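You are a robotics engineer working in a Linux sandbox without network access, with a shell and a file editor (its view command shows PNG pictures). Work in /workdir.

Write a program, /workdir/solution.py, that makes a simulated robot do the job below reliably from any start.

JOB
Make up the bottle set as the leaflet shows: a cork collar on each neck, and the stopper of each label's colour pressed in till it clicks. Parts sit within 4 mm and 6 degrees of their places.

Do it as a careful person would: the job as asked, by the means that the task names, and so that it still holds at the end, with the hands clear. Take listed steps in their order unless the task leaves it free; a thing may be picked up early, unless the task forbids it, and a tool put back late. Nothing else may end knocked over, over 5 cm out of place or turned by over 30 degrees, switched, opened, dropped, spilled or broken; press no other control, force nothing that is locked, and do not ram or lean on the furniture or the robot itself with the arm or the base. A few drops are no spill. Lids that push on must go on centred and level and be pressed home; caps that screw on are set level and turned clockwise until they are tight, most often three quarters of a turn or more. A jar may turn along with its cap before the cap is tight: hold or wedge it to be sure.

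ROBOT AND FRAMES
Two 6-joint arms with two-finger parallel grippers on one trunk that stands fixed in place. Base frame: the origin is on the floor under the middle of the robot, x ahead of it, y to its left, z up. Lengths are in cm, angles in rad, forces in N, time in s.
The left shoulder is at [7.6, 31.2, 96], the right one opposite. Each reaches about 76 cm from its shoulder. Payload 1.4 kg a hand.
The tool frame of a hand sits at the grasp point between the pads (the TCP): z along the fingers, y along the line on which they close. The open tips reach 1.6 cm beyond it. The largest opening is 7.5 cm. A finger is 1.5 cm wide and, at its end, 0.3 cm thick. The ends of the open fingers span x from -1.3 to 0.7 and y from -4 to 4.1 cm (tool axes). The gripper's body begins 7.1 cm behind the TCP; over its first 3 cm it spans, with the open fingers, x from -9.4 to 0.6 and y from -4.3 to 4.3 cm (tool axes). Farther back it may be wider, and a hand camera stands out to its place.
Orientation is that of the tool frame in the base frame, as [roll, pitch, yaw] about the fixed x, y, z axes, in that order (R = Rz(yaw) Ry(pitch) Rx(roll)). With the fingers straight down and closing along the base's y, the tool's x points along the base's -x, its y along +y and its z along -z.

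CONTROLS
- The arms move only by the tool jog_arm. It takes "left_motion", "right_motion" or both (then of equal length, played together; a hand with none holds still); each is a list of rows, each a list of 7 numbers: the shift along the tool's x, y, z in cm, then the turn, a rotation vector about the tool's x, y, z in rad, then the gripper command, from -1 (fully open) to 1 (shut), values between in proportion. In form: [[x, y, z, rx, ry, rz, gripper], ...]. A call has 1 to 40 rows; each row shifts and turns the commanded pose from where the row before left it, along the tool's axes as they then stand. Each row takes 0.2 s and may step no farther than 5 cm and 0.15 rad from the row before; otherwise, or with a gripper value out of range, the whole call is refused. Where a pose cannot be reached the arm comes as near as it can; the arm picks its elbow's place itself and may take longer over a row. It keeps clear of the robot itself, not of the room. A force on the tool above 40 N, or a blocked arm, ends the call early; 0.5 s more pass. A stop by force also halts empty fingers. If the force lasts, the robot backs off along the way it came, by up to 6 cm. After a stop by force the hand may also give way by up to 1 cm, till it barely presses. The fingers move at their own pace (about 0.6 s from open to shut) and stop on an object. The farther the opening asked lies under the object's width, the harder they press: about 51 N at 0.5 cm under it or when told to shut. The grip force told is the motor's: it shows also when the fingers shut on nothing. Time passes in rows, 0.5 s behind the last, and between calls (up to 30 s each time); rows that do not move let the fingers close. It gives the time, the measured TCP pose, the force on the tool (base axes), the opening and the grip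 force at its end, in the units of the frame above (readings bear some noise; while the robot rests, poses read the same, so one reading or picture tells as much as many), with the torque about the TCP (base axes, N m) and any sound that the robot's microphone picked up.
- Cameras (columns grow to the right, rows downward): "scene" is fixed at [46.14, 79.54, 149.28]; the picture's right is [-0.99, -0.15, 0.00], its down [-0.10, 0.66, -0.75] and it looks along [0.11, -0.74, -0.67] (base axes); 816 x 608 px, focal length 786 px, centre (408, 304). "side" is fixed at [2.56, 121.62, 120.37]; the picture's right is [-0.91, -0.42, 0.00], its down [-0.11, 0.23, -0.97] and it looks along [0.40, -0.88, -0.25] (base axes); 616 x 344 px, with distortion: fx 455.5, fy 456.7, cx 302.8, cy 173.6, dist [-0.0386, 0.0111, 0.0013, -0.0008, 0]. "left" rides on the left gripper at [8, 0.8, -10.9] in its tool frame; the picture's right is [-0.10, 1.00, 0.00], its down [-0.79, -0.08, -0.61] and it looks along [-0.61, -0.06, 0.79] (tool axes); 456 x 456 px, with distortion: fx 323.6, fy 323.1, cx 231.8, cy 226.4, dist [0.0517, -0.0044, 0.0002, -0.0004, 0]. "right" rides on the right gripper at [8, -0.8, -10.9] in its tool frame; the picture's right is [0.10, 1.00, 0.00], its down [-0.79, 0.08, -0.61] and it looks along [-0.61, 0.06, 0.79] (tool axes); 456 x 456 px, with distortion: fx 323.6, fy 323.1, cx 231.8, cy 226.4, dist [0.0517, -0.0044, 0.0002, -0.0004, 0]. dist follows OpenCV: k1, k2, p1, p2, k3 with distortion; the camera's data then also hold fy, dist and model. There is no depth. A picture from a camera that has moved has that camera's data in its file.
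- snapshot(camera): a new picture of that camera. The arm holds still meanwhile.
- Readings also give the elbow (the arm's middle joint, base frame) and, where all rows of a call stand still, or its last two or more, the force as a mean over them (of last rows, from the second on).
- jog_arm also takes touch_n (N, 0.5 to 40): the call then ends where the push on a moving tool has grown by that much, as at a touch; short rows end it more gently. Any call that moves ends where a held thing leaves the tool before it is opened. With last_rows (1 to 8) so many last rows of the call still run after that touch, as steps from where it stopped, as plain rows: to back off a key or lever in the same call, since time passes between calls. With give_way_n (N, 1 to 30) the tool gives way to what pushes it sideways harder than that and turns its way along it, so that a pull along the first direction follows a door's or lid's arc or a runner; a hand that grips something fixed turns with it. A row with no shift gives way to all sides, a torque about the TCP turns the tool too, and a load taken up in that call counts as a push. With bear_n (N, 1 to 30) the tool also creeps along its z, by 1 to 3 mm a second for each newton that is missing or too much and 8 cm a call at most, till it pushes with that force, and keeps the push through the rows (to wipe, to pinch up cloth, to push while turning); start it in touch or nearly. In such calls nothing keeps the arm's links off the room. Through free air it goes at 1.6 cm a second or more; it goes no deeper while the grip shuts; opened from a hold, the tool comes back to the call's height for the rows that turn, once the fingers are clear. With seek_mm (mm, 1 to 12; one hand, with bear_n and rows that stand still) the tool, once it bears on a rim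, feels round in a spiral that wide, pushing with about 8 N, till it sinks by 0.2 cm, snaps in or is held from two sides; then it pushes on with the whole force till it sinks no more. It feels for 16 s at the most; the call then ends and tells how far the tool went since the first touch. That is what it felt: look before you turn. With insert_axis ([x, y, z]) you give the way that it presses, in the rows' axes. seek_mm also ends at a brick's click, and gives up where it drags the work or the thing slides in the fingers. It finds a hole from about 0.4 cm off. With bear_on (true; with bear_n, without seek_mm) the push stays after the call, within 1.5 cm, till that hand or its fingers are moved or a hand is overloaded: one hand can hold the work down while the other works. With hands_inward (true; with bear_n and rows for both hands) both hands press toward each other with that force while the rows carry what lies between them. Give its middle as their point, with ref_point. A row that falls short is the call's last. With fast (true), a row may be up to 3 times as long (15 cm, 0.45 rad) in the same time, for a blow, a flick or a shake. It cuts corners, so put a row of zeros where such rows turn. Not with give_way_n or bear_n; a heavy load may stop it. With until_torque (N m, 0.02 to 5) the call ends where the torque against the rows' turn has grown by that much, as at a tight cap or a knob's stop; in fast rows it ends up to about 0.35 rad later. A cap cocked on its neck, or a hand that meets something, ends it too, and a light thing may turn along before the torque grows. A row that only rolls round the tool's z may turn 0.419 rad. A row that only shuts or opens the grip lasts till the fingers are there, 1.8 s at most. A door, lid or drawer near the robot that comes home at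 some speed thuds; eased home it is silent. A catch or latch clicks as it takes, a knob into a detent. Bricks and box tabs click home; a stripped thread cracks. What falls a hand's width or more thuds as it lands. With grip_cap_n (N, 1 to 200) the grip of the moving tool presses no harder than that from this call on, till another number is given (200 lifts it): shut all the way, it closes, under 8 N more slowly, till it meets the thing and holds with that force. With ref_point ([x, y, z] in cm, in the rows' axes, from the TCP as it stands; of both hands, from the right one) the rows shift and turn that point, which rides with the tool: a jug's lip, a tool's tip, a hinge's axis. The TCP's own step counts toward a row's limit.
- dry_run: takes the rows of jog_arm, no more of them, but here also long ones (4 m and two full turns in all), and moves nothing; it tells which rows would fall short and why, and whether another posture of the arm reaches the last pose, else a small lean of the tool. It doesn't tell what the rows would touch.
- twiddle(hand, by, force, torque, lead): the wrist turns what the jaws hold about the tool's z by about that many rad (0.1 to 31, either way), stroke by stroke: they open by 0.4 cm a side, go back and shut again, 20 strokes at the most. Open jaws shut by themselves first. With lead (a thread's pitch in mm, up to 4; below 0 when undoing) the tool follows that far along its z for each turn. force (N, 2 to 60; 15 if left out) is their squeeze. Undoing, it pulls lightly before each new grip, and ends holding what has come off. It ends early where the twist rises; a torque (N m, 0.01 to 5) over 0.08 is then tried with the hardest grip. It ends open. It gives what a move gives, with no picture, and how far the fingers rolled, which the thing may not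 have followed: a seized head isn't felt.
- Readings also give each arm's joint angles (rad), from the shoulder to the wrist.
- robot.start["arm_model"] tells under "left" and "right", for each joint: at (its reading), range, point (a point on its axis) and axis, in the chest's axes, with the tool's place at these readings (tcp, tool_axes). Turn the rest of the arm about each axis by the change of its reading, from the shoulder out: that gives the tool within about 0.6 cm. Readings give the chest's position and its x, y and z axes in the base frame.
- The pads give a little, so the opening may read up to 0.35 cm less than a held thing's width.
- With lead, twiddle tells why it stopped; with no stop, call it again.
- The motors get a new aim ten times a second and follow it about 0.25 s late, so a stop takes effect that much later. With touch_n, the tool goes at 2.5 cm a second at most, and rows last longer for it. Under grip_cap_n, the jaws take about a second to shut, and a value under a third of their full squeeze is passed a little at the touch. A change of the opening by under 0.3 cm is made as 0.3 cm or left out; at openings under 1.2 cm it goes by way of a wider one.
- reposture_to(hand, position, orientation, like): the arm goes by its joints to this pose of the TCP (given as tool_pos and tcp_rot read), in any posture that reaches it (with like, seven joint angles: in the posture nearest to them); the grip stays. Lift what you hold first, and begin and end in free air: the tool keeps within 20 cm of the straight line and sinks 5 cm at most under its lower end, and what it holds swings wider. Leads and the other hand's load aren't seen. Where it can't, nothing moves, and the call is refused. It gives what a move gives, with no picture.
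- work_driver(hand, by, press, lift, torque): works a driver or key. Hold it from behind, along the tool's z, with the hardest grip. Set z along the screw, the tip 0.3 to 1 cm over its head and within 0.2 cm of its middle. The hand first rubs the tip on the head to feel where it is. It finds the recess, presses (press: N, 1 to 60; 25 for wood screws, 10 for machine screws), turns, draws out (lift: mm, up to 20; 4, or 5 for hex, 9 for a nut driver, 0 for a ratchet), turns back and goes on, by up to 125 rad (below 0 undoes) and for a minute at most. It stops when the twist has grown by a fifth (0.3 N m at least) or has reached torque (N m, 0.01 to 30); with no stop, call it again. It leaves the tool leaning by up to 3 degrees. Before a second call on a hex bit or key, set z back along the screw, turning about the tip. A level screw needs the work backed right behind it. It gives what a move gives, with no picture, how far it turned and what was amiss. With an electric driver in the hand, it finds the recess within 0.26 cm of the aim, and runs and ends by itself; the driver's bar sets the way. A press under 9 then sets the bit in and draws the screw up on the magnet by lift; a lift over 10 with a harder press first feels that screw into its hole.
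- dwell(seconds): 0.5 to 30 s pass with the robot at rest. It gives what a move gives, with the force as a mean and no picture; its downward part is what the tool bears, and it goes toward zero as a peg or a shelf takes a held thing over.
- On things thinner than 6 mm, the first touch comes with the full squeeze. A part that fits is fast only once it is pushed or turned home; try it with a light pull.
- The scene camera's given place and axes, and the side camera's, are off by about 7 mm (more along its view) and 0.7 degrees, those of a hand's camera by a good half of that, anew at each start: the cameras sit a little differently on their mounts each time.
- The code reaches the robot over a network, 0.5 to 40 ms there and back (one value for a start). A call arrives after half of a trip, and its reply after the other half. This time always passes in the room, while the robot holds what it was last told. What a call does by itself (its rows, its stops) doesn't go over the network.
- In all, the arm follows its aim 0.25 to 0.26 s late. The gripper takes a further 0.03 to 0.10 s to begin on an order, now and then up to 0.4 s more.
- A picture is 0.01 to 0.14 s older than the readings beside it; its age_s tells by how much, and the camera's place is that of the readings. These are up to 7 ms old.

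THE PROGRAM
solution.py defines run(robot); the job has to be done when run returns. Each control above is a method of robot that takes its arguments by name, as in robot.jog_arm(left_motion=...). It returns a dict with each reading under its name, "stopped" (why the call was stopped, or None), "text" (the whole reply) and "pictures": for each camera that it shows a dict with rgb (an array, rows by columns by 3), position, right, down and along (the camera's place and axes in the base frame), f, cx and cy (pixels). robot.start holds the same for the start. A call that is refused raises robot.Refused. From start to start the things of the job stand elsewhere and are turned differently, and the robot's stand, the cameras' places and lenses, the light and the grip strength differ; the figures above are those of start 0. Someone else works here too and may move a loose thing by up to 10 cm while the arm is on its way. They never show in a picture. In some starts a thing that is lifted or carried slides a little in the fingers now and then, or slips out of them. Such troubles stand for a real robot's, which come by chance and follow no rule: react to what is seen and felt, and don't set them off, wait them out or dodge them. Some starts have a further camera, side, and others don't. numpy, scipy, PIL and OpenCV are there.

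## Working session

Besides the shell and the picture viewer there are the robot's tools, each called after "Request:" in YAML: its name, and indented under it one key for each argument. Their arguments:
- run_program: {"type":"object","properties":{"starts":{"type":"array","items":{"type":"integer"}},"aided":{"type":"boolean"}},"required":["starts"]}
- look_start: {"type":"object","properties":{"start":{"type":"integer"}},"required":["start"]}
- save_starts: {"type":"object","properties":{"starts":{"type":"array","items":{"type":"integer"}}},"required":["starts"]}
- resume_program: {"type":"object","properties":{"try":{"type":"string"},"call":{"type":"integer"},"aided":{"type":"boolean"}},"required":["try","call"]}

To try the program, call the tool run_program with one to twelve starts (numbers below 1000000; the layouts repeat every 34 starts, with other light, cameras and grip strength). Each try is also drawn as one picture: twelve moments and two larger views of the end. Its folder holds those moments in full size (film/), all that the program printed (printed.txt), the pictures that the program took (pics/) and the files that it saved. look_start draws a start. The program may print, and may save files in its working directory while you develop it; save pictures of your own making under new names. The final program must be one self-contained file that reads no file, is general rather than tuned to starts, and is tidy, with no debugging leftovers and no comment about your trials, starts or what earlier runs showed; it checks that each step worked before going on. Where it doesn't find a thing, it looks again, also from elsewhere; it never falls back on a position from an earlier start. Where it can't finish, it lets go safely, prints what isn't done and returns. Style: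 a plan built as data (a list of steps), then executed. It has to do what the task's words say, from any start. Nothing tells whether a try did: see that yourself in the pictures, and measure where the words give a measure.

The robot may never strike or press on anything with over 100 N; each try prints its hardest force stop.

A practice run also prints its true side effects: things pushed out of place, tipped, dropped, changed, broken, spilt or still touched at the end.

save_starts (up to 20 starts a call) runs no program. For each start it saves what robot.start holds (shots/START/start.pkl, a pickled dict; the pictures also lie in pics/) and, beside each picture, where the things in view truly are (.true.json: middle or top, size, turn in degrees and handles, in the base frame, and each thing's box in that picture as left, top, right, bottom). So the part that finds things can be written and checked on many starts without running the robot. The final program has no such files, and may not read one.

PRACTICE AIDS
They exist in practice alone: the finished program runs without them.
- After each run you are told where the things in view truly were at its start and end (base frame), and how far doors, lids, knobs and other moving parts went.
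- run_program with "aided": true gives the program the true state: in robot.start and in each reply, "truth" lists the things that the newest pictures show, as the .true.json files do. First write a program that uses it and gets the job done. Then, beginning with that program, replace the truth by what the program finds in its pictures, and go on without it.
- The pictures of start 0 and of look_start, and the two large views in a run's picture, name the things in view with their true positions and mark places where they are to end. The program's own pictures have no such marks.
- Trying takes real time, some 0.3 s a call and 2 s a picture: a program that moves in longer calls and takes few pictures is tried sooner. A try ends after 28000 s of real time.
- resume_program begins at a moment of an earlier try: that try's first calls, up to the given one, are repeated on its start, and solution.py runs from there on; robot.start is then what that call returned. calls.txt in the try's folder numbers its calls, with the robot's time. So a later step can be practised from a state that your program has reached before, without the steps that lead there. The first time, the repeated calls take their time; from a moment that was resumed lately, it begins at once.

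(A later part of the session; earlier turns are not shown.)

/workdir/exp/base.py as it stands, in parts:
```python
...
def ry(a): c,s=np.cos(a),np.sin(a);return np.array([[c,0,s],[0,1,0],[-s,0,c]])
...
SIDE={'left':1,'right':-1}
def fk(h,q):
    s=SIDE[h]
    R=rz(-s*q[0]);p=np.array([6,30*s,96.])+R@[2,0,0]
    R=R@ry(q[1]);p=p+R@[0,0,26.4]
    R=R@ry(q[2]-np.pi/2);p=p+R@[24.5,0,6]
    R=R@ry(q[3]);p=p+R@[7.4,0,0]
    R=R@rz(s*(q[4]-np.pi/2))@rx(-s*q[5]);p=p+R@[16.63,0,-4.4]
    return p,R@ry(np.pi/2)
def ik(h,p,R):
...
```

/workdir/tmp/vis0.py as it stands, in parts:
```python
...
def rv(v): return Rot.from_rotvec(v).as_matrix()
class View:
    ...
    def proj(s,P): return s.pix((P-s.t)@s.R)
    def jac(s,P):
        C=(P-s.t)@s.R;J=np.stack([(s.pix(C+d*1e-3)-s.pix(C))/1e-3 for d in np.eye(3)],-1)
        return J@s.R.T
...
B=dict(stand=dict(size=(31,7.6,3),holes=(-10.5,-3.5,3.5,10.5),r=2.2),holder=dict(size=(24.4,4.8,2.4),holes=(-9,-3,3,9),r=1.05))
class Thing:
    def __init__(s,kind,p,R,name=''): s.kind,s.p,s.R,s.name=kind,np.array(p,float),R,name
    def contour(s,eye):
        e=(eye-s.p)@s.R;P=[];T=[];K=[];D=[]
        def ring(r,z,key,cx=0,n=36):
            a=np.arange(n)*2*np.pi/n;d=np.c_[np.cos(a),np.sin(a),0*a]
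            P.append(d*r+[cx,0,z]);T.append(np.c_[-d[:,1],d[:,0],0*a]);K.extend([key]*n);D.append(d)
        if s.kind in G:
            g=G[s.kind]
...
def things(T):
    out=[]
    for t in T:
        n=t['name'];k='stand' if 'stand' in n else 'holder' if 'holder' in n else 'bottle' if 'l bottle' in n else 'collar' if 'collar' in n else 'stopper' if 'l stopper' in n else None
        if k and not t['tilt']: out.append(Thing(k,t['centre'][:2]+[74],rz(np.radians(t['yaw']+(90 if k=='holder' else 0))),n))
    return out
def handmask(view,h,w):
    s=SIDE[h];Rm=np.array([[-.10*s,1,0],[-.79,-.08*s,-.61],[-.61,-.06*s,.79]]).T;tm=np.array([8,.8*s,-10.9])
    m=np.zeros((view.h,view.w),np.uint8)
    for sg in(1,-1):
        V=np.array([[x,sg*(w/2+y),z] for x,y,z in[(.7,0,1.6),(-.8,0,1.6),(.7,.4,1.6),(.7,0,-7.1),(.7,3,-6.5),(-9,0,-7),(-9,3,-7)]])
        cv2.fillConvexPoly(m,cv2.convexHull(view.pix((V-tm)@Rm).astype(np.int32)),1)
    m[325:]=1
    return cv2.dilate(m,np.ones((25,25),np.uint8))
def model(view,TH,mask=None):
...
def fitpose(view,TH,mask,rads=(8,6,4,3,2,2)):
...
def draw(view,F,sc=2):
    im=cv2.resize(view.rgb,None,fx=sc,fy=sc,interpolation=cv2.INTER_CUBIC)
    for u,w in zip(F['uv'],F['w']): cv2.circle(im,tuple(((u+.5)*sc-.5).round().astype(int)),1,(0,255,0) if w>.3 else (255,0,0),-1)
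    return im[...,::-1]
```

```bash
cd /workdir/tmp; cat >> vis0.py <<'E'
def edgemaps(view,tol=2):
    gx=cv2.Sobel(view.tone,cv2.CV_32F,1,0)/8;gy=cv2.Sobel(view.tone,cv2.CV_32F,0,1)/8
    xx,xy,yy=[cv2.GaussianBlur((a*b).sum(2),(0,0),.8) for a,b in((gx,gx),(gx,gy),(gy,gy))]
    E=[np.sqrt(np.maximum(xx*np.cos(a)**2+2*xy*np.cos(a)*np.sin(a)+yy*np.sin(a)**2,0)) for a in np.arange(8)*np.pi/8]
    out=[]
    for k in range(8):
        e=np.maximum(E[k]-1.5*E[(k+4)%8],0);e=e/(e+.06)
        out.append(cv2.GaussianBlur(cv2.dilate(e,np.ones((3,3),np.uint8)),(0,0),tol*.6)-cv2.blur(e,(21,21)))
    return np.array(out)
def coarse(view,TH,mask,cov,top=5):
    M=model(view,TH,mask)
    if M is None: return []
    P,T=M[:2];k=np.random.default_rng(0).permutation(len(P))[:350];P,T=P[k],T[k]
    uv=view.proj(P);J=view.jac(P);t=np.einsum('nij,nj->ni',J,T);o=np.round((np.arctan2(t[:,1],t[:,0])+np.pi/2)/np.pi*8).astype(int)%8
    A=np.concatenate([-J,-np.cross((P-view.t)[:,None],J)],2);L=np.linalg.cholesky(cov)
    u,s,vt=np.linalg.svd((A@L).reshape(-1,6)/np.sqrt(len(P)),full_matrices=False)
    ax=[np.arange(-int(2.7*x/3),int(2.7*x/3)+1)*3/x for x in s[:3]]
    Z=np.stack(np.meshgrid(*ax),-1).reshape(-1,3);Z=Z[(Z*Z).sum(1)<2.8**2];X=Z@vt[:3]@L.T
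    U=(uv+(X@A.reshape(-1,6).T).reshape(len(X),-1,2)).round().astype(int).clip(0,view.w-1)
    E=edgemaps(view)*(mask==0)
    sc=E[o,U[...,1],U[...,0]].mean(1)-.002*(Z*Z).sum(1);out=[]
    for _ in range(top):
        i=sc.argmax();out.append(X[i]);sc[np.linalg.norm((Z-Z[i])*s[:3],axis=1)<7]=-9
    return out
E
cat > cal1.py <<'E'
from vis0 import *
import glob,json
out=[];ims=[]
for d in ['005_start0']+['006_start%d'%i for i in(0,1,3,4,6,12,22)]:
    L=pickle.load(open(f'/workdir/runs/{d}/log.pkl','rb'));allt=pickle.load(open('/workdir/tmp/allt.pkl','rb'))
    TH=things(allt[int(d.split('start')[1])])
    for k,e in enumerate(L):
        if e['kind']!='pic' or e['cam'] not in SIDE: continue
        v=View(e['pic']);mask=handmask(v,e['h'],7.5);best=None
        for x in coarse(v,TH,mask,np.diag([.5]*3+[.045]*3)**2,4):
            v.t=v.t0+x[:3];v.R=rv(x[3:])@v.R0
            F=fitpose(v,TH,mask,(8,6,4,3,2,2))
            if F is None: continue
            F.update(run=d,k=k,h=e['h'],qm=e['qm'],qc=e['qc'],R=v.R,t=v.t,R0=v.R0,t0=v.t0,q=F['w'].sum()/(len(F['w'])+30))
            if best is None or F['q']>best['q']: best=F
        if best is None: continue
        out.append(best)
        if len(out)%23==0: ims.append(draw(v,best,1.4))
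pickle.dump(out,open('/workdir/tmp/cal1.pkl','wb'))
cv2.imwrite('/workdir/tmp/a.png',np.vstack([np.hstack(ims[:3]),np.hstack(ims[3:6])]))
print(np.round([F['q'] for F in out],1))
E
cat > cal2.py <<'E'
from vis0 import *
O=[F for F in pickle.load(open('cal1.pkl','rb')) if F['q']>.4]
keys=sorted(set(k for F in O for k in F['K']));n=len(keys)*3
x=np.zeros(n);rows=[]
for F in O:
    ki=np.array([keys.index(k) for k in F['K']]);N=len(ki);Bm=np.zeros((N,n));r=np.arange(N)
    Bm[r,3*ki]=(F['Jp']*F['D']).sum(1);Bm[r,3*ki+1]=F['Jp'][:,2]
    rows.append(Bm)
allt=pickle.load(open('/workdir/tmp/allt.pkl','rb'))
for F,Bm in zip(O,rows):
    TH=things(allt[int(F['run'].split('start')[1])])
    ki=np.array([keys.index(k) for k in F['K']])
    for i in range(len(ki)):
        if 'hole' in F['K'][i]: Bm[i,3*ki[i]+2]=F['Jp'][i]@TH[F['I'][i]].R[:,0]
pri=np.array([[10,1e5 if ('stand:hole' in k) else 10,10] for k in keys]).ravel()
res=[F['off'] for F in O]
for it in range(6):
    H=np.diag(pri*1.);g=np.zeros(n);st=[]
    for F,Bm,r in zip(O,rows,res):
        w=np.clip(F['st']/.15,0,1)**2/(1+(r/.7)**2);A=F['A'];Hi=np.linalg.inv(A.T@(A*w[:,None])+np.diag([.3]*3+[100]*3));C=A.T@(Bm*w[:,None])
        H+=Bm.T@(Bm*w[:,None])-C.T@Hi@C;g+=Bm.T@(w*F['off'])-C.T@Hi@(A.T@(w*F['off']));st.append((Hi,w))
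    x=np.linalg.solve(H,g)
    res=[]
    for F,Bm,(Hi,w) in zip(O,rows,st):
        r=F['off']-Bm@x;res.append(r-F['A']@(Hi@(F['A'].T@(w*r))))
K=np.concatenate([F['K'] for F in O]);R=np.concatenate(res);S=np.concatenate([F['st'] for F in O])
for i,k in enumerate(keys): m=K==k;print('%-16s'%k,x[3*i:3*i+3],m.sum(),'mad %.2f'%np.median(abs(R[m&(S>0)])),'strength %.2f'%np.median(S[m]))
E
time python3 cal1.py; python3 cal2.py
```

```text
[0.4 0.4 0.5 0.4 0.5 0.4 0.4 0.5 0.4 0.4 0.4 0.4 0.5 0.4 0.5 0.5 0.5 0.6 0.4 0.4 0.4 0.5 0.5 0.5 0.4 0.5 0.5 0.5 0.4 0.6 0.7 0.5 0.5 0.5 0.5 0.5 0.5 0.4 0.4 0.4 0.5 0.4
 0.4 0.4 0.4 0.4 0.4 0.5 0.5 0.5 0.4 0.4 0.5 0.5 0.5 0.5 0.5 0.2 0.3 0.4 0.4 0.4 0.5 0.4 0.4 0.4 0.3 0.3 0.4 0.5 0.5 0.5 0.4 0.4 0.3 0.4 0.4 0.4 0.4 0.4 0.4 0.4 0.4 0.4
 0.4 0.4 0.4 0.4 0.4 0.4 0.4 0.4 0.4 0.4 0.6 0.5 0.5 0.5 0.4 0.5 0.4 0.5 0.4 0.4 0.5 0.5 0.5 0.4 0.4 0.5 0.5 0.6 0.6 0.6 0.4 0.4 0.4 0.6 0.6 0.6 0.5 0.5 0.6 0.6 0.6 0.5
 0.6 0.5 0.5 0.5 0.4 0.4 0.4 0.4 0.4 0.4 0.4 0.4 0.5 0.5 0.4 0.1 0.5 0.5 0.5 0.5 0.5 0.5 0.5 0.4 0.4 0.4 0.4 0.5 0.5 0.6 0.4 0.5 0.6 0.6 0.5 0.6 0.4 0.4 0.4 0.5 0.4 0.4
 0.5 0.5 0.5 0.4 0.4 0.4 0.5 0.5 0.5 0.5 0.5 0.5 0.5 0.5 0.5 0.5 0.3 0.5 0.4 0.4 0.5 0.5 0.6 0.5 0.5 0.5 0.5 0.5 0.5 0.5 0.5 0.5 0.4 0.5 0.5 0.5 0.5 0.5 0.5 0.6 0.6 0.6
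 0.4 0.4 0.5 0.5 0.5 0.5 0.5 0.4 0.4 0.4 0.5 0.5 0.5 0.4 0.4 0.4 0.3 0.3 0.3 0.3 0.4 0.3 0.3 0.3 0.4 0.5 0.4 0.3]
bottle:foot      [-0.022  0.198  0.   ] 3159 mad 0.20 strength 0.43
bottle:hi        [0.022 0.28  0.   ] 3642 mad 0.39 strength 0.36
bottle:label     [-0.001 -0.     0.   ] 4844 mad 0.30 strength 0.51
bottle:lo        [-0.004  0.366  0.   ] 3770 mad 0.24 strength 0.41
bottle:low       [-0.021  0.     0.   ] 3080 mad 0.25 strength 0.40
bottle:neck      [0.021 0.    0.   ] 2964 mad 0.46 strength 0.49
bottle:top       [-0.007  0.118  0.   ] 5657 mad 0.60 strength 0.40
bottle:up        [-0.064  0.     0.   ] 1244 mad 0.39 strength 0.54
collar:bore      [ 0.023 -0.054  0.   ] 9257 mad 0.25 strength 0.83
collar:foot      [-0.003  0.041  0.   ] 4885 mad 0.24 strength 0.58
collar:top       [ 0.014 -0.038  0.   ] 9197 mad 0.33 strength 0.38
collar:w         [-0.012  0.     0.   ] 1554 mad 0.26 strength 0.46
holder:botend    [-0.021 -0.017  0.   ] 367 mad 0.30 strength 0.19
holder:botlong   [-0.016  0.026  0.   ] 2146 mad 0.16 strength 0.29
holder:hole0     [-0.082 -0.005 -0.277] 1329 mad 0.26 strength 1.02
holder:hole1     [-0.056 -0.012 -0.085] 1908 mad 0.26 strength 1.07
holder:hole2     [-0.059  0.001  0.09 ] 2134 mad 0.23 strength 1.08
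holder:hole3     [-0.089 -0.011  0.273] 2265 mad 0.25 strength 1.05
holder:topend    [-0.014 -0.032  0.   ] 957 mad 0.21 strength 0.16
holder:toplong   [ 0.004 -0.034  0.   ] 4140 mad 0.17 strength 0.23
stand:botend     [0.014 0.099 0.   ] 400 mad 0.32 strength 0.27
stand:botlong    [-0.015  0.063  0.   ] 2466 mad 0.20 strength 0.39
stand:hole0      [-0.062  0.003 -0.191] 2056 mad 1.25 strength 0.06
stand:hole1      [-0.069 -0.002 -0.275] 2838 mad 0.38 strength 0.71
stand:hole2      [-0.057 -0.002  0.262] 2792 mad 0.26 strength 0.98
stand:hole3      [-0.134  0.001  0.594] 2639 mad 1.93 strength 0.06
stand:topend     [-0.009 -0.026  0.   ] 1167 mad 0.26 strength 0.30
stand:toplong    [-0.016 -0.014  0.   ] 5530 mad 0.19 strength 0.34
stopper:cap      [-0.097 -0.078  0.   ] 5446 mad 0.32 strength 0.35
stopper:foot     [-0.008  0.033  0.   ] 3421 mad 0.22 strength 0.53
stopper:plug     [0.012 0.    0.   ] 1214 mad 0.25 strength 0.63
stopper:top      [-0.024  0.002  0.   ] 9187 mad 0.43 strength 0.41
stopper:w        [-0.058  0.     0.   ] 1556 mad 0.37 strength 0.46
real	1m23.774s
user	1m46.362s
sys	0m2.316s
```

View /workdir/tmp/a.png

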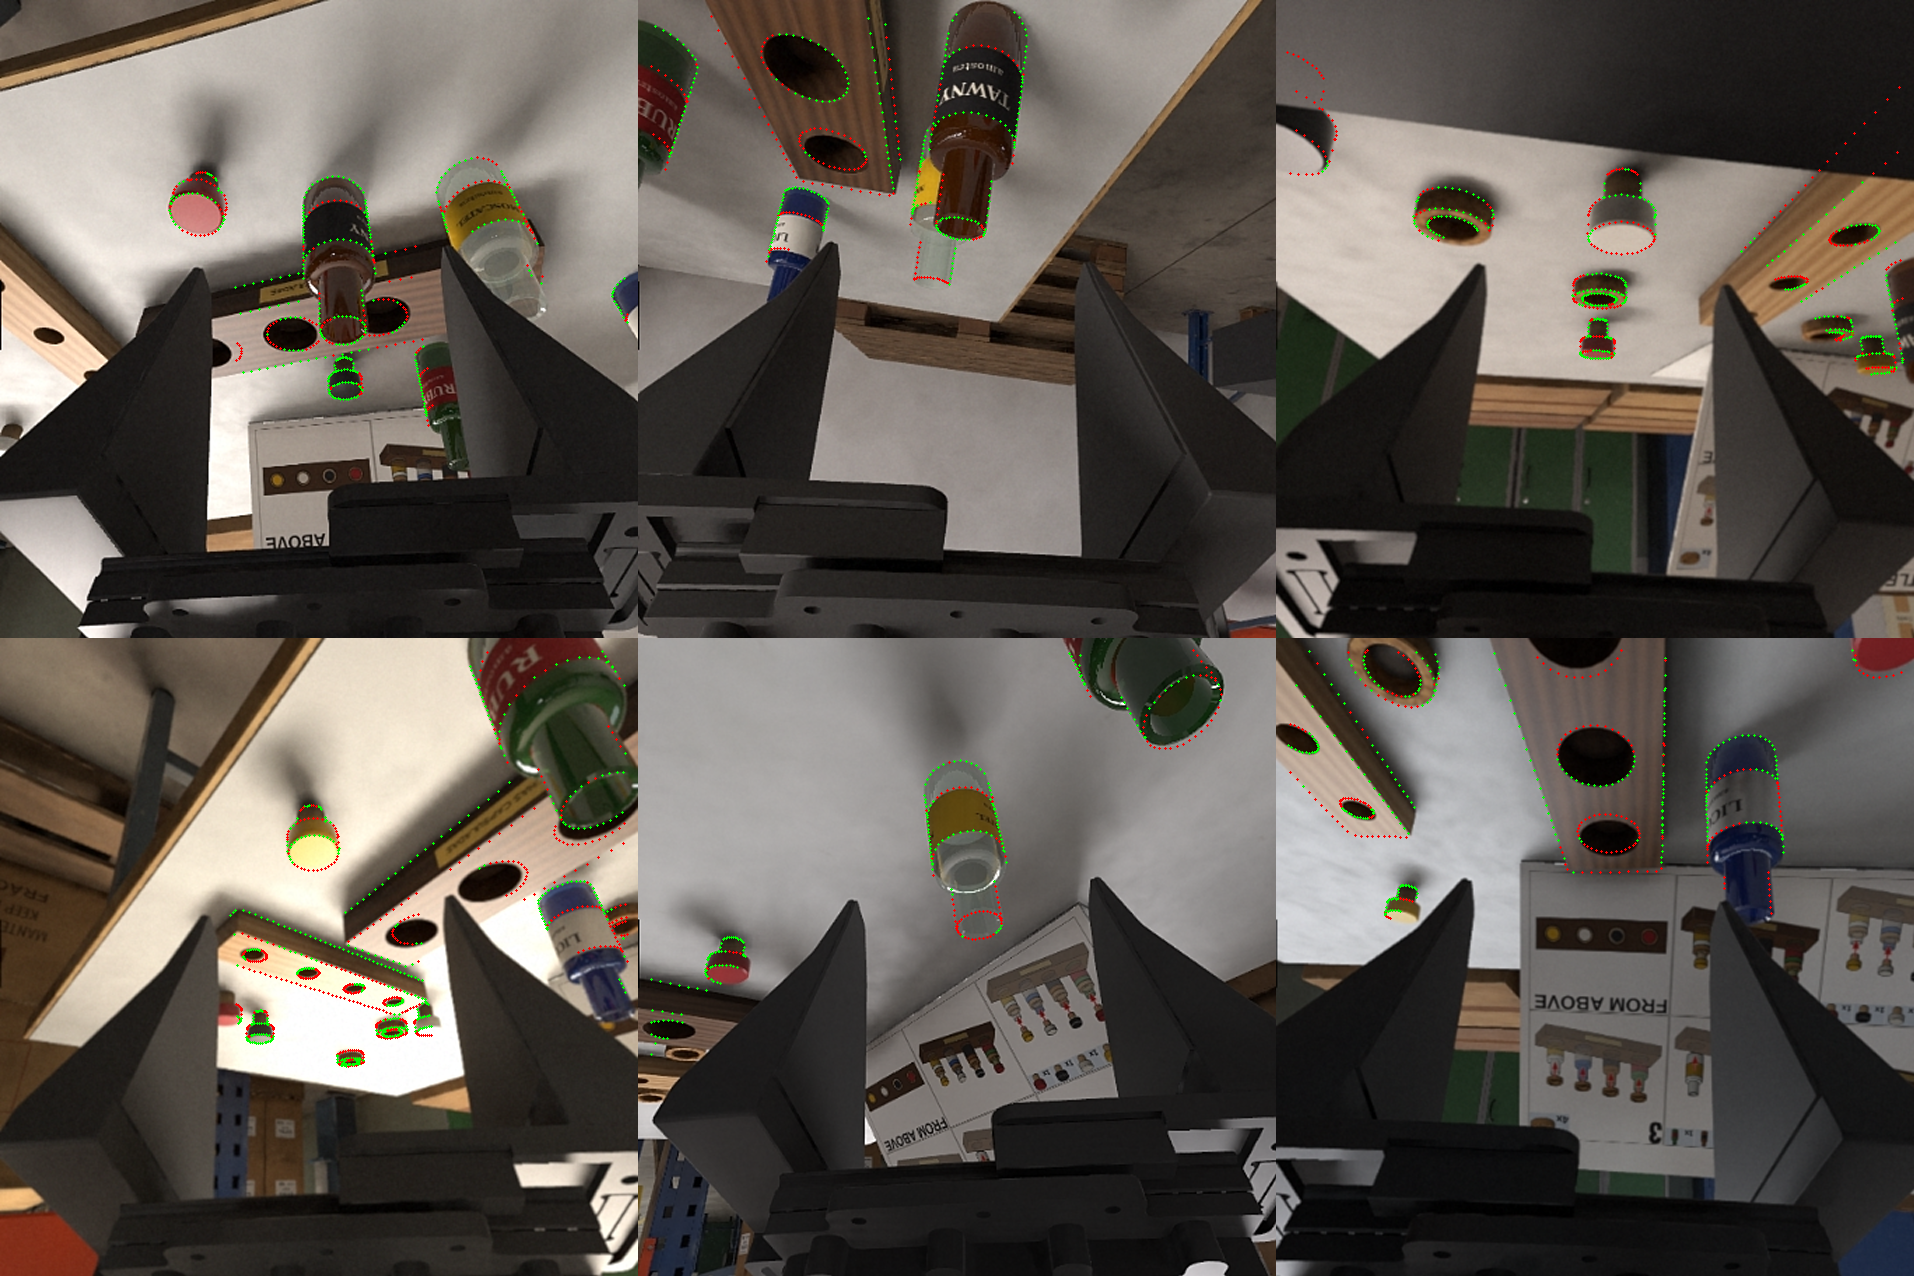

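```bash
cd /workdir/tmp; python3 - <<'E'
import re
s=open('vis0.py').read()
a=s.index('G=dict(');b=s.index('class Thing')
s=s[:a]+'''G=dict(
 bottle=dict(rings=dict(foot=(2.06,.2),lo=(2.1,3.0),hi=(2.1,6.6),top=(1.18,11.2)),walls=dict(low=(2.08,.5,2.8),label=(2.1,3.2,6.4),up=(2.06,6.8,7.4),neck=(1.2,8.4,11)),solids=[(2.05,0,0,7.8),(1.15,0,7.8,11.15)]),
 collar=dict(rings=dict(foot=(2.02,.07),top=(2.01,1.23),bore=(1.34,1.25)),walls=dict(w=(2.04,.2,1.1)),solids=[(2.0,1.35,0,1.23)]),
 stopper=dict(rings=dict(foot=(.85,.08),cap=(1.51,1.95),top=(1.5,3.35)),walls=dict(plug=(.91,.3,1.8),w=(1.53,2.15,3.15)),solids=[(.85,0,0,2),(1.48,0,2,3.33)]))
B=dict(stand=dict(size=(31,7.6,3),holes=(-11.25,-3.75,3.75,11.25),r=2.15),holder=dict(size=(24.4,4.8,2.4),holes=(-9.3,-3.1,3.1,9.3),r=1.0))
'''+s[b:]
open('vis0.py','w').write(s)
E
cat > cal1b.py <<'E'
from vis0 import *
O=pickle.load(open('cal1.pkl','rb'));allt=pickle.load(open('/workdir/tmp/allt.pkl','rb'));cur=None
for F in O:
    if F['run']!=cur: cur=F['run'];L=pickle.load(open(f'/workdir/runs/{cur}/log.pkl','rb'));TH=things(allt[int(cur.split('start')[1])])
    e=L[F['k']];v=View(e['pic']);v.R,v.t=F['R'],F['t']
    N=fitpose(v,TH,handmask(v,e['h'],7.5),(6,4,3,2,2));F.update(N);F.update(R=v.R,t=v.t,q=F['w'].sum()/(len(F['w'])+30))
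pickle.dump(O,open('cal1.pkl','wb'));print(np.percentile([F['q'] for F in O],[1,5,10,50,90]))
E
python3 cal1b.py; python3 cal2.py
cat > cal3.py <<'E'
from vis0 import *
O=[F for F in pickle.load(open('cal1.pkl','rb')) if F['q']>.45]
import sys
for F in O:
    if F['run'] not in sys.argv[1:]: continue
    p,R=fk(F['h'],F['qm']);dR=F['R']@F['R0'].T;pt=F['t']+dR@(p-F['t0'])
    H=F['A'].T@(F['A']*F['w'][:,None]);sd=np.sqrt(np.diag(np.linalg.inv(H)))
    print(F['run'][4:],F['h'][0],'q',np.round(F['qm'],2),'dp tool',np.round(R.T@(pt-p),2),'rot tool',np.round(np.degrees(R.T@Rot.from_matrix(dR).as_rotvec()),2),'dq',np.round((ik(F['h'],pt,dR@R)-F['qm'])*1000) if ik(F['h'],pt,dR@R) is not None else '','sd %.2f'%sd[:3].max())
E
python3 cal3.py 006_start1 006_start6
```

```text
[0.326 0.432 0.469 0.557 0.67 ]
bottle:foot      [-0.002  0.082  0.   ] 4795 mad 0.22 strength 0.40
bottle:hi        [-0.006  0.004  0.   ] 5000 mad 0.39 strength 0.39
bottle:label     [-0.002  0.     0.   ] 5373 mad 0.33 strength 0.49
bottle:lo        [0.002 0.019 0.   ] 5329 mad 0.22 strength 0.44
bottle:low       [-0.003  0.     0.   ] 3837 mad 0.26 strength 0.39
bottle:neck      [0.021 0.    0.   ] 3649 mad 0.45 strength 0.48
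bottle:top       [0.054 0.013 0.   ] 7598 mad 0.43 strength 0.41
bottle:up        [-0.031  0.     0.   ] 1509 mad 0.34 strength 0.55
collar:bore      [0.006 0.003 0.   ] 10007 mad 0.26 strength 0.82
collar:foot      [-0.002  0.015  0.   ] 5256 mad 0.24 strength 0.57
collar:top       [ 0.013 -0.002  0.   ] 9920 mad 0.34 strength 0.38
collar:w         [-0.004  0.     0.   ] 1667 mad 0.27 strength 0.46
holder:botend    [-0.024  0.021  0.   ] 381 mad 0.32 strength 0.19
holder:botlong   [-0.01   0.041  0.   ] 2447 mad 0.17 strength 0.28
holder:hole0     [0.009 0.003 0.007] 1527 mad 0.23 strength 1.10
holder:hole1     [-0.    -0.002  0.011] 2191 mad 0.28 strength 1.08
holder:hole2     [-0.012  0.006  0.006] 2363 mad 0.22 strength 1.08
holder:hole3     [-0.029 -0.004  0.01 ] 2485 mad 0.21 strength 1.11
holder:topend    [-0.017 -0.013  0.   ] 1041 mad 0.22 strength 0.17
holder:toplong   [ 0.006 -0.027  0.   ] 4669 mad 0.17 strength 0.23
stand:botend     [0.001 0.094 0.   ] 436 mad 0.32 strength 0.25
stand:botlong    [-0.01   0.078  0.   ] 3370 mad 0.20 strength 0.36
stand:hole0      [-0.001  0.001 -0.136] 2746 mad 0.22 strength 0.80
stand:hole1      [ 0.001 -0.    -0.045] 4002 mad 0.19 strength 0.91
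stand:hole2      [-0.    -0.     0.047] 3948 mad 0.21 strength 0.99
stand:hole3      [-0.015  0.     0.141] 3562 mad 0.22 strength 0.96
stand:topend     [-0.016 -0.018  0.   ] 1554 mad 0.22 strength 0.30
stand:toplong    [-0.017 -0.01   0.   ] 7620 mad 0.19 strength 0.33
stopper:cap      [-0.032 -0.044  0.   ] 5956 mad 0.30 strength 0.34
stopper:foot     [0.023 0.044 0.   ] 5466 mad 0.25 strength 0.52
stopper:plug     [ 0.002 -0.     0.   ] 1542 mad 0.26 strength 0.61
stopper:top      [-0.017  0.037  0.   ] 10415 mad 0.36 strength 0.41
stopper:w        [-0.001 -0.     0.   ] 1765 mad 0.38 strength 0.46
start1 l q [-0.27 -0.3   1.77  1.35  1.57 -0.01] dp tool [ 0.38  1.13 -1.17] rot tool [ 1.53 -5.85  0.39] dq [ -89. -101.   39.  -36.  -65.  -87.] sd 0.15
start1 l q [ 0.61 -0.3   1.77  1.35  1.56  0.  ] dp tool [ 0.18 -1.55 -0.75] rot tool [ 0.77 -5.7   0.44] dq [ 74. -95.  50. -56.  17.  61.] sd 0.05
start1 l q [ 0.61 -0.3   1.77  1.35  1.56  0.  ] dp tool [ 0.18 -1.56 -0.74] rot tool [ 0.77 -5.71  0.44] dq [ 74. -95.  51. -56.  17.  61.] sd 0.05
start1 l q [ 0.61 -0.3   1.77  1.35  1.56  0.  ] dp tool [ 0.18 -1.55 -0.75] rot tool [ 0.77 -5.7   0.44] dq [ 74. -95.  51. -56.  17.  61.] sd 0.05
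start1 l q [0.47 0.01 2.12 0.51 1.64 0.13] dp tool [ 0.27 -1.17 -1.42] rot tool [ 1.37 -5.56  0.37] dq [  42. -117.  101.  -80.   12.   22.] sd 0.06
start1 l q [0.47 0.01 2.14 0.51 1.65 0.15] dp tool [ 0.31 -1.09 -1.38] rot tool [ 1.38 -5.42  0.16] dq [  41. -116.   99.  -77.   12.   24.] sd 0.06
start1 l q [0.46 0.02 2.14 0.47 1.64 0.13] dp tool [ 0.22 -1.   -1.42] rot tool [ 1.28 -5.54  0.09] dq [  35. -117.  101.  -82.   10.   21.] sd 0.06
start1 l q [1.1  0.6  1.33 0.77 1.97 0.73] dp tool [ 1.01 -1.89 -1.16] rot tool [ 3.15 -2.85 -1.07] dq [ 52. -52.  85. -94.  17.  37.] sd 0.03
start1 l q [1.1  0.6  1.36 0.76 2.   0.74] dp tool [ 1.13 -1.98 -1.28] rot tool [ 3.28 -2.84 -1.08] dq [ 56. -51.  84. -93.  18.  39.] sd 0.03
start1 l q [1.09 0.6  1.36 0.73 1.97 0.72] dp tool [ 0.97 -1.81 -1.11] rot tool [ 3.19 -2.8  -1.14] dq [ 49. -52.  87. -97.  14.  35.] sd 0.03
start1 l q [-0.54 -0.06  2.19  1.11  1.61 -0.3 ] dp tool [ 0.4  1.2 -0.1] rot tool [-0.68 -6.    0.16] dq [ -71. -105.   62.  -62.  -21.  -77.] sd 0.11
start1 l q [ 0.52  0.5   1.24  1.44  1.6  -0.01] dp tool [ 0.35 -1.1  -0.03] rot tool [ 0.68 -5.84 -0.18] dq [  24. -119.  155. -137.  -11.   24.] sd 0.06
start1 l q [ 0.9   0.11  2.01  0.99  1.6  -0.04] dp tool [-0.4  -1.75 -0.03] rot tool [ 0.94 -5.51  0.54] dq [ 52. -75.  71. -91. -14.  41.] sd 0.07
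start1 r q [-0.27 -0.3   1.76  1.35  1.57  0.01] dp tool [ 0.9  -0.08  0.36] rot tool [2.06 1.77 4.12] dq [ 9. -5. 25. 13. 37. 81.] sd 0.10
start1 r q [ 0.61 -0.29  1.76  1.35  1.57  0.01] dp tool [ 0.8  -0.64  0.37] rot tool [2.81 1.92 3.71] dq [-6.  1. 21. 14. 46. 60.] sd 0.05
start1 r q [ 0.61 -0.29  1.76  1.35  1.57  0.01] dp tool [ 0.8  -0.64  0.37] rot tool [2.8  1.93 3.71] dq [-6.  1. 20. 14. 46. 59.] sd 0.05
start1 r q [ 0.61 -0.29  1.76  1.35  1.57  0.01] dp tool [ 0.8  -0.64  0.37] rot tool [2.81 1.92 3.71] dq [-6.  1. 21. 14. 46. 60.] sd 0.05
start1 r q [-0.48 -0.43  2.8   0.23  1.24 -0.52] dp tool [0.85 0.4  0.72] rot tool [0.68 2.44 4.92] dq [ 23.  52.   8. -33.  42.  96.] sd 0.03
start1 r q [-0.7  -0.32  2.62  0.34  1.47 -0.05] dp tool [1.03 0.53 0.65] rot tool [1.67 2.01 4.54] dq [ 36.  29.  17. -13.  46. 108.] sd 0.07
start1 r q [-0.68 -0.32  2.64  0.35  1.5  -0.02] dp tool [1.05 0.56 0.66] rot tool [1.79 1.95 4.17] dq [ 41.  30.  18. -15.  48. 108.] sd 0.07
start1 r q [-0.7  -0.3   2.62  0.31  1.47 -0.05] dp tool [1.07 0.55 0.69] rot tool [1.63 2.03 4.48] dq [ 36.  31.  17. -15.  46. 107.] sd 0.07
start1 r q [-0.29  0.19  2.12  0.44  1.3  -0.69] dp tool [0.73 0.36 0.31] rot tool [0.49 2.77 4.66] dq [ 8. 21. -9. 20. 39. 81.] sd 0.05
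start1 r q [ 0.48  0.32  1.59  1.17  1.62 -0.33] dp tool [ 0.83 -0.32  0.07] rot tool [2.23 2.31 3.66] dq [-1.  4.  6. 18. 49. 65.] sd 0.04
start1 r q [1.05 0.46 1.67 0.8  1.67 0.16] dp tool [ 0.83 -0.95  0.35] rot tool [3.16 1.91 3.16] dq [-8. 10.  5. 27. 47. 53.] sd 0.08
start1 r q [-0.16  0.04  2.19  0.85  1.52  0.83] dp tool [ 0.42 -0.16  0.47] rot tool [ 2.87 -0.56  3.56] dq [27. 13.  3. 15. 41. 88.] sd 0.07
start1 r q [ 0.85  0.14  1.88  0.67  1.34 -0.67] dp tool [ 1.44 -0.31  0.06] rot tool [0.78 4.15 4.08] dq [-12.  27. -20.  46.  50.  50.] sd 0.07
start1 r q [0.99 0.7  1.03 1.04 1.85 0.58] dp tool [ 0.51 -0.94  0.63] rot tool [3.83 0.18 2.47] dq [ 1.  9. 13. 21. 53. 57.] sd 0.09
start6 l q [-0.26 -0.31  1.77  1.35  1.58 -0.01] dp tool [ 0.32  0.69 -0.19] rot tool [ 0.4  -1.75  1.51] dq [-36. -39.  26. -18. -20. -60.] sd 0.05
start6 l q [ 0.6  -0.3   1.76  1.35  1.56 -0.01] dp tool [ 0.23  0.11 -0.31] rot tool [-0.43 -1.42  1.83] dq [  7. -31.  16.  -9.   9. -25.] sd 0.05
start6 l q [ 0.6  -0.3   1.76  1.35  1.56 -0.01] dp tool [ 0.23  0.08 -0.3 ] rot tool [-0.45 -1.42  1.83] dq [  9. -31.  16. -10.  10. -24.] sd 0.05
start6 l q [ 0.6  -0.3   1.76  1.35  1.56 -0.01] dp tool [ 0.23  0.1  -0.31] rot tool [-0.42 -1.41  1.83] dq [  7. -31.  15.  -9.   9. -25.] sd 0.05
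start6 l q [ 0.42  0.22  1.97  0.26  1.56 -0.  ] dp tool [ 0.11  0.16 -0.54] rot tool [-0.2  -1.26  2.21] dq [  2. -33.  38. -27.   4. -37.] sd 0.07
start6 l q [ 0.42  0.21  1.99  0.25  1.57 -0.  ] dp tool [ 0.15  0.16 -0.57] rot tool [-0.36 -1.26  2.23] dq [  3. -35.  39. -26.   8. -37.] sd 0.06
start6 l q [ 0.41  0.23  1.98  0.23  1.55 -0.02] dp tool [ 0.1   0.37 -0.44] rot tool [-0.2  -1.22  2.07] dq [ -5. -29.  36. -28.  -1. -39.] sd 0.07
start6 l q [ 0.32 -0.45  2.5   0.72  2.13  0.97] dp tool [ 0.24  0.38 -0.34] rot tool [ 1.34 -1.    1.24] dq [ 15. -52.  29.  -3.   6. -23.] sd 0.03
start6 l q [ 0.31 -0.44  2.52  0.72  2.16  0.98] dp tool [ 0.18  0.38 -0.33] rot tool [ 1.24 -0.92  1.17] dq [ 13. -50.  26.  -1.   5. -23.] sd 0.03
start6 l q [ 0.3  -0.42  2.51  0.69  2.13  0.96] dp tool [ 0.14  0.45 -0.29] rot tool [ 1.1  -0.85  1.01] dq [  6. -50.  27.  -2.   3. -26.] sd 0.03
start6 l q [ 0.18  0.03  2.09  0.6   1.3  -0.56] dp tool [ 0.29  0.53 -0.46] rot tool [-0.82 -1.13  2.  ] dq [-20. -28.  24. -16.  -7. -47.] sd 0.02
start6 l q [ 0.04  0.08  2.    0.85  1.43 -0.59] dp tool [ 0.18  0.3  -0.33] rot tool [-0.59 -1.46  2.05] dq [-13. -31.  24. -18.  -9. -45.] sd 0.03
start6 l q [ 0.96  0.23  2.3   0.04  1.39 -0.3 ] dp tool [ 0.21  0.37 -0.16] rot tool [-1.08 -0.71  2.17] dq [ -2. -15.  27. -30.  13. -37.] sd 0.04
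start6 l q [-0.57  0.01  2.09  0.79  1.82  0.78] dp tool [-0.22  0.14  0.01] rot tool [ 0.77  0.54 -0.88] dq [-20.  -5.   2.  -5. -21.  -5.] sd 28933.14
start6 r q [-0.27 -0.3   1.77  1.36  1.57  0.  ] dp tool [-0.12  0.44  0.  ] rot tool [1.08 0.1  2.35] dq [28.  7. -6.  2. 28. 68.] sd 0.31
start6 r q [ 0.61 -0.3   1.76  1.35  1.57 -0.  ] dp tool [-0.11  0.25  0.31] rot tool [1.53 0.12 2.09] dq [ 26.   7.   6. -10.  35.  61.] sd 0.05
start6 r q [ 0.61 -0.3   1.76  1.35  1.57 -0.  ] dp tool [-0.11  0.24  0.31] rot tool [1.53 0.12 2.09] dq [26.  7.  6. -9. 35. 61.] sd 0.05
start6 r q [ 0.61 -0.3   1.76  1.35  1.57 -0.  ] dp tool [-0.11  0.24  0.31] rot tool [1.53 0.12 2.09] dq [ 26.   7.   6. -10.  35.  61.] sd 0.05
start6 r q [ 0.96  0.76  1.04  0.93  1.33 -0.53] dp tool [0.28 0.12 0.5 ] rot tool [1.6  1.96 2.3 ] dq [ 13.  19. -17.  12.  46.  49.] sd 0.03
start6 r q [ 0.97  0.76  1.06  0.93  1.33 -0.52] dp tool [0.21 0.34 0.55] rot tool [1.56 1.96 2.04] dq [ 18.  16. -10.   7.  47.  49.] sd 0.03
start6 r q [ 0.97  0.78  1.04  0.9   1.31 -0.54] dp tool [0.29 0.2  0.56] rot tool [1.37 1.82 2.08] dq [ 13.  17. -10.   6.  42.  45.] sd 0.03
start6 r q [ 0.31  0.18  2.23  0.65  1.54 -0.37] dp tool [-0.2   0.26  0.1 ] rot tool [1.3  0.43 2.02] dq [20.  7. -4. -4. 25. 55.] sd 0.08
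start6 r q [ 0.31  0.18  2.24  0.65  1.56 -0.35] dp tool [-0.16  0.22  0.21] rot tool [1.34 0.21 2.08] dq [ 18.   7.   2. -13.  24.  54.] sd 0.16
start6 r q [ 0.29  0.2   2.24  0.63  1.53 -0.37] dp tool [-0.14  0.14  0.17] rot tool [1.28 0.41 2.39] dq [14.  9. -2. -8. 25. 56.] sd 0.12
start6 r q [0.75 0.19 2.2  0.74 1.56 0.36] dp tool [-0.4   0.07  0.31] rot tool [ 1.94 -0.51  2.56] dq [ 11.  21. -13.  -3.  35.  56.] sd 0.10
start6 r q [ 0.86  0.48  1.53  0.78  1.01 -0.98] dp tool [0.42 0.23 0.35] rot tool [0.79 2.31 2.67] dq [14.  5.  3. -2. 46. 55.] sd 0.08
start6 r q [ 0.13  0.69  1.32  1.02  1.48 -0.68] dp tool [-0.32  0.51  0.1 ] rot tool [0.99 1.03 2.23] dq [20.  7. -7.  3. 27. 58.] sd 0.07
start6 r q [ 0.74  0.51  1.85  0.14  1.41 -0.24] dp tool [0.12 0.08 0.24] rot tool [1.8  1.18 1.96] dq [ 13.  12. -15.  15.  43.  43.] sd 0.03
start6 r q [0.99 0.55 1.43 0.7  1.98 0.71] dp tool [-0.18  0.19  0.58] rot tool [ 1.78 -0.83  1.77] dq [  5.  30. -31.  13.  35.  40.] sd 0.06
start6 r q [ 0.28  0.78  1.28  1.11  1.62 -0.67] dp tool [-0.39  0.35 -0.05] rot tool [1.31 1.62 1.81] dq [ 22.  19. -27.  19.  34.  54.] sd 0.12
```

```bash
cd /workdir/tmp; sed -i 's/holes=(-11.25,-3.75,3.75,11.25)/holes=(-11.4,-3.8,3.8,11.4)/; s/foot=(2.06,.2)/foot=(2.06,.28)/; s/top=(1.18,11.2)/top=(1.23,11.2)/; s/neck=(1.2,8.4,11)/neck=(1.22,8.4,11)/; s/cap=(1.51,1.95),top=(1.5,3.35)/cap=(1.48,1.9),top=(1.48,3.38)/; s/foot=(.85,.08)/foot=(.87,.12)/' vis0.py; python3 cal1b.py; python3 cal2.py | awk '{printf "%s | ", $0} NR%2==0{print ""}' | cut -c1-200
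cat > cal4.py <<'E'
from vis0 import *
from scipy.optimize import least_squares
O=[F for F in pickle.load(open('cal1.pkl','rb')) if F['q']>.45]
def chain(h,q,E):
    s=SIDE[h];R=np.eye(3);p=np.array([6,30*s,92.]);fr=[]
    for j,(ax,ang,off) in enumerate((([0,0,-s],q[0],[2,0,4]),([0,1,0],q[1],[0,0,26.4]),([0,1,0],q[2]-np.pi/2,[24.5,0,6]),([0,1,0],q[3],[7.4,0,0]),([0,0,s],q[4]-np.pi/2,[3.5,0,0]),([-s,0,0],q[5],[13.13,0,-4.4]))):
        p=p+R@E[j,:3];R=R@rv(E[j,3:]);fr.append((p,R@ax));R=R@rv(np.array(ax)*ang);p=p+R@off
    p=p+R@E[6,:3];R=R@rv(E[6,3:])
    return p,R@ry(np.pi/2),fr
Z=np.zeros((7,6))
def grav(h,q):
    p,R,fr=chain(h,q,Z)
    ms=[((fr[1][0]+fr[2][0])/2,1.4,2),((fr[2][0]+fr[3][0])/2,1.0,3),(fr[4][0],.45,4),(fr[5][0],.4,5),(p+R@[-4,0,-9],.7,6)]
    return np.array([sum(np.cross(c-fr[j][0],[0,0,-9.81*m/100])@fr[j][1] for c,m,l in ms if l>j) for j in range(6)])
for F in O:
    F['g']=grav(F['h'],F['qm']);H=F['A'].T@(F['A']*F['w'][:,None])/1.
    C=np.linalg.inv(H+1e-6*np.eye(6))+np.diag([.03]*3+[.0015]*3)**2
    F['W']=np.linalg.cholesky(np.linalg.inv(C)).T
    p,R=fk(F['h'],F['qm']);F['mR']=R.T@F['R0'];F['mt']=R.T@(F['t0']-p)
def fit(fs,sig,verbose=False):
    idx=np.nonzero(sig)[0]
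    def pred(x,F):
        X=np.zeros(len(sig));X[idx]=x*sig[idx];E=X[:42].reshape(7,6)
        q=F['qm']+X[42:48]+X[48:54]*F['g']+X[54:60]*np.tanh((F['qc']-F['qm'])/.004)+X[60:66]*np.sin(F['qm'])+X[66:72]*np.cos(F['qm'])
        p,R,_=chain(F['h'],q,E);t=p+R@F['mt'];Rc=R@F['mR']
        return np.r_[F['t']-t,Rot.from_matrix(F['R']@Rc.T).as_rotvec()]
    f=lambda x:np.concatenate([x]+[F['W']@pred(x,F) for F in fs])
    r=least_squares(f,np.zeros(len(idx)),loss='soft_l1',f_scale=2,max_nfev=8)
    X=np.zeros(len(sig));X[idx]=r.x*sig[idx]
    return r.cost+.5*np.linalg.slogdet(r.jac.T@r.jac)[1],X,np.array([pred(r.x,F) for F in fs])
def mk(bt=0,br=0,lt=0,lr=0,mt=.3,mr=.007,o=.03,g=0,b=0,sc=0):
    E=np.zeros((7,6));E[0]=[bt]*3+[br]*3;E[1:6]=[lt]*3+[lr]*3;E[6]=[mt]*3+[mr]*3
    return np.r_[E.ravel(),[o]*6,np.array([0,.3,.5,2,2,4])*g,[b]*6,[sc]*12]
if __name__=='__main__':
  groups=[[F for F in O if F['run']==r and F['h']==h] for r in('006_start1','006_start3','006_start4','006_start6') for h in SIDE]
  for name,sig in dict(off=mk(),base=mk(bt=.5,br=.02),baset=mk(bt=.5),baser=mk(br=.02),baseg=mk(bt=.5,br=.02,g=.01),basegb=mk(bt=.5,br=.02,g=.01,b=.003),full=mk(bt=.5,br=.02,g=.01,lt=.2,lr=.01,mr=.02),sc=mk(bt=.5,br=.02,g=.01,sc=.01)).items():
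    out=[fit(fs,sig) for fs in groups]
    print(name,np.round([o[0] for o in out]),np.median(np.abs(np.vstack([o[2] for o in out])),0)*[10,10,10,57,57,57],flush=True)
    if name=='basegb':
        for o in out: print('   base',o[1][:3].round(2),(o[1][3:6]*1e3).round(),'mount',o[1][36:39].round(2),(o[1][39:42]*1e3).round(),'off',(o[1][42:48]*1e3).round(),'g',(o[1][49:54]*1e3).round(),'b',(o[1][54:60]*1e3).round())
E
time python3 cal4.py
```

```text
[0.319 0.446 0.493 0.592 0.701]
bottle:foot      [0.003 0.007 0.   ] 4832 mad 0.21 strength 0.40 | bottle:hi        [-0.005  0.005  0.   ] 5015 mad 0.37 strength 0.39 | 
bottle:label     [-0.001  0.     0.   ] 5402 mad 0.34 strength 0.50 | bottle:lo        [0.001 0.018 0.   ] 5343 mad 0.22 strength 0.44 | 
bottle:low       [-0.003  0.     0.   ] 3855 mad 0.26 strength 0.39 | bottle:neck      [0.012 0.    0.   ] 3674 mad 0.47 strength 0.48 | 
bottle:top       [0.029 0.007 0.   ] 7683 mad 0.33 strength 0.41 | bottle:up        [-0.03  0.    0.  ] 1516 mad 0.33 strength 0.55 | 
collar:bore      [0.006 0.003 0.   ] 9980 mad 0.26 strength 0.82 | collar:foot      [-0.002  0.016  0.   ] 5248 mad 0.24 strength 0.57 | 
collar:top       [ 0.013 -0.001  0.   ] 9890 mad 0.34 strength 0.38 | collar:w         [-0.004 -0.     0.   ] 1666 mad 0.27 strength 0.46 | 
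holder:botend    [-0.026  0.021  0.   ] 381 mad 0.33 strength 0.20 | holder:botlong   [-0.011  0.041  0.   ] 2451 mad 0.17 strength 0.28 | 
holder:hole0     [0.009 0.003 0.007] 1528 mad 0.23 strength 1.11 | holder:hole1     [ 0.    -0.001  0.011] 2193 mad 0.28 strength 1.08 | 
holder:hole2     [-0.012  0.007  0.006] 2362 mad 0.22 strength 1.08 | holder:hole3     [-0.029 -0.003  0.011] 2486 mad 0.21 strength 1.11 | 
holder:topend    [-0.018 -0.01   0.   ] 1042 mad 0.22 strength 0.17 | holder:toplong   [ 0.006 -0.026  0.   ] 4670 mad 0.16 strength 0.23 | 
stand:botend     [0.002 0.097 0.   ] 440 mad 0.31 strength 0.25 | stand:botlong    [-0.01  0.08  0.  ] 3376 mad 0.20 strength 0.36 | 
stand:hole0      [0.005 0.    0.005] 2728 mad 0.21 strength 0.81 | stand:hole1      [ 0.002 -0.001  0.003] 3995 mad 0.19 strength 0.91 | 
stand:hole2      [ 0.001 -0.    -0.001] 3948 mad 0.21 strength 1.00 | stand:hole3      [-0.012  0.    -0.002] 3555 mad 0.22 strength 0.96 | 
stand:topend     [-0.017 -0.016  0.   ] 1552 mad 0.22 strength 0.30 | stand:toplong    [-0.016 -0.01   0.   ] 7623 mad 0.18 strength 0.33 | 
stopper:cap      [-0.024 -0.018  0.   ] 5548 mad 0.29 strength 0.34 | stopper:foot     [0.021 0.026 0.   ] 5958 mad 0.26 strength 0.52 | 
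stopper:plug     [ 0.002 -0.     0.   ] 1544 mad 0.26 strength 0.62 | stopper:top      [-0.007  0.014  0.   ] 10354 mad 0.32 strength 0.40 | 
stopper:w        [-0.001 -0.     0.   ] 1758 mad 0.39 strength 0.46 | Traceback (most recent call last):
  File "/workdir/tmp/cal4.py", line 18, in <module>
    F['W']=np.linalg.cholesky(np.linalg.inv(C)).T
           ~~~~~~~~~~~~~~~~~~^^^^^^^^^^^^^^^^^^
    r = gufunc(a, signature=signature)
    raise LinAlgError("Matrix is not positive definite")
numpy.linalg.LinAlgError: Matrix is not positive definite

real	0m0.478s
user	0m0.605s
sys	0m0.065s
```

```bash
cd /workdir/tmp; sed -i 's/H+1e-6\*np.eye(6)/H+1e-2*np.eye(6)/' cal4.py; export OMP_NUM_THREADS=1 OPENBLAS_NUM_THREADS=1; time python3 cal4.py
```

```text
off [1198.  551.  460.  218.  217.  274.  225.  277.] [1.101 1.446 1.135 0.252 0.2   0.134]
base [681. 199. 421. 130. 289. 133. 120. 175.] [0.906 0.842 0.658 0.172 0.119 0.118]
baset [509. 283. 405. 153. 211. 184. 199. 245.] [1.049 1.103 0.702 0.24  0.202 0.092]
baser [1143.  414.  660.  194.  221.  244.  161.  163.] [1.053 1.371 1.062 0.166 0.149 0.125]
baseg [663. 141. 499. 120. 248. 406. 114. 136.] [0.867 0.83  0.819 0.175 0.131 0.115]
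basegb [665. 131. 506. 122. 261. 376.  97. 135.] [0.734 0.768 0.732 0.157 0.111 0.101]
   base [-0.86  0.24 -0.29] [ -0. -19.  -8.] mount [-0.02  0.02 -0.25] [-1. -5. -1.] off [ 17. -27.   0. -41. -14.  19.] g [ 1.  0. -6.  0.  0.] b [-0. -0.  1.  0. -0. -0.]
   base [ 0.99  0.11 -0.34] [  2. -18.   3.] mount [ 0.29 -0.12 -0.43] [ 4. -5. -5.] off [ 6.  8. -1. 49. 38. 71.] g [ 0. -0.  1. 25.  5.] b [-1. -1.  0.  0. -1. -1.]
   base [0.71 0.01 0.19] [ 9.  4. -5.] mount [0.01 0.12 0.16] [2. 4. 0.] off [ 11.  18.   4.  44.  29. -50.] g [-1.  0.  6. -1.  0.] b [-0.  0. -1. -0.  0.  0.]
   base [-0.37  0.03  0.02] [  1. -12.   1.] mount [0.18 0.16 0.26] [-0. -0. -5.] off [  1.  -3.   8. -16.   7.   0.] g [ 1. -1.  7. 13. -2.] b [-1. -0. -1. -2. -0. -1.]
   base [-0.31 -0.2   0.  ] [ -3. -15.  -6.] mount [-0.   -0.15  0.03] [ 5. -2.  1.] off [ 14.  -8.   4. -15.  23. -83.] g [ 0.  1. -2. -1.  0.] b [-0. -0. -0.  0. -0. -0.]
   base [-0.3   0.47 -0.01] [ -7. -11.   7.] mount [0.08 0.19 0.35] [-0. -2. -3.] off [ 15.   1.   2. -25.  59.   8.] g [ 1. -0.  1. -4. -0.] b [-1.  0.  0. -0.  0. -0.]
   base [-0.34  0.1   0.02] [ -1. -21.  -0.] mount [-0.09  0.22 -0.22] [ 1. -4. -3.] off [  0.  10.  -2. -21.   0. -29.] g [ 0.  1.  4. 16.  1.] b [-3. -1.  0. -1. -2. -0.]
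   base [ 0.24  0.21 -0.15] [ -1. -15.   1.] mount [0.06 0.21 0.14] [ 2.  1. -1.] off [ 2.  4.  0.  1. 20. 41.] g [1. 1. 3. 4. 0.] b [-1. -0.  0.  0. -0. -0.]
full [682. 183. 207. 127. 213. 360. 120. 124.] [0.62  0.699 0.452 0.111 0.098 0.091]
sc [454. 161. 417. 132. 344. 424. 119. 143.] [0.844 0.961 0.712 0.146 0.113 0.085]
real	0m28.354s
user	0m28.318s
sys	0m0.028s
```

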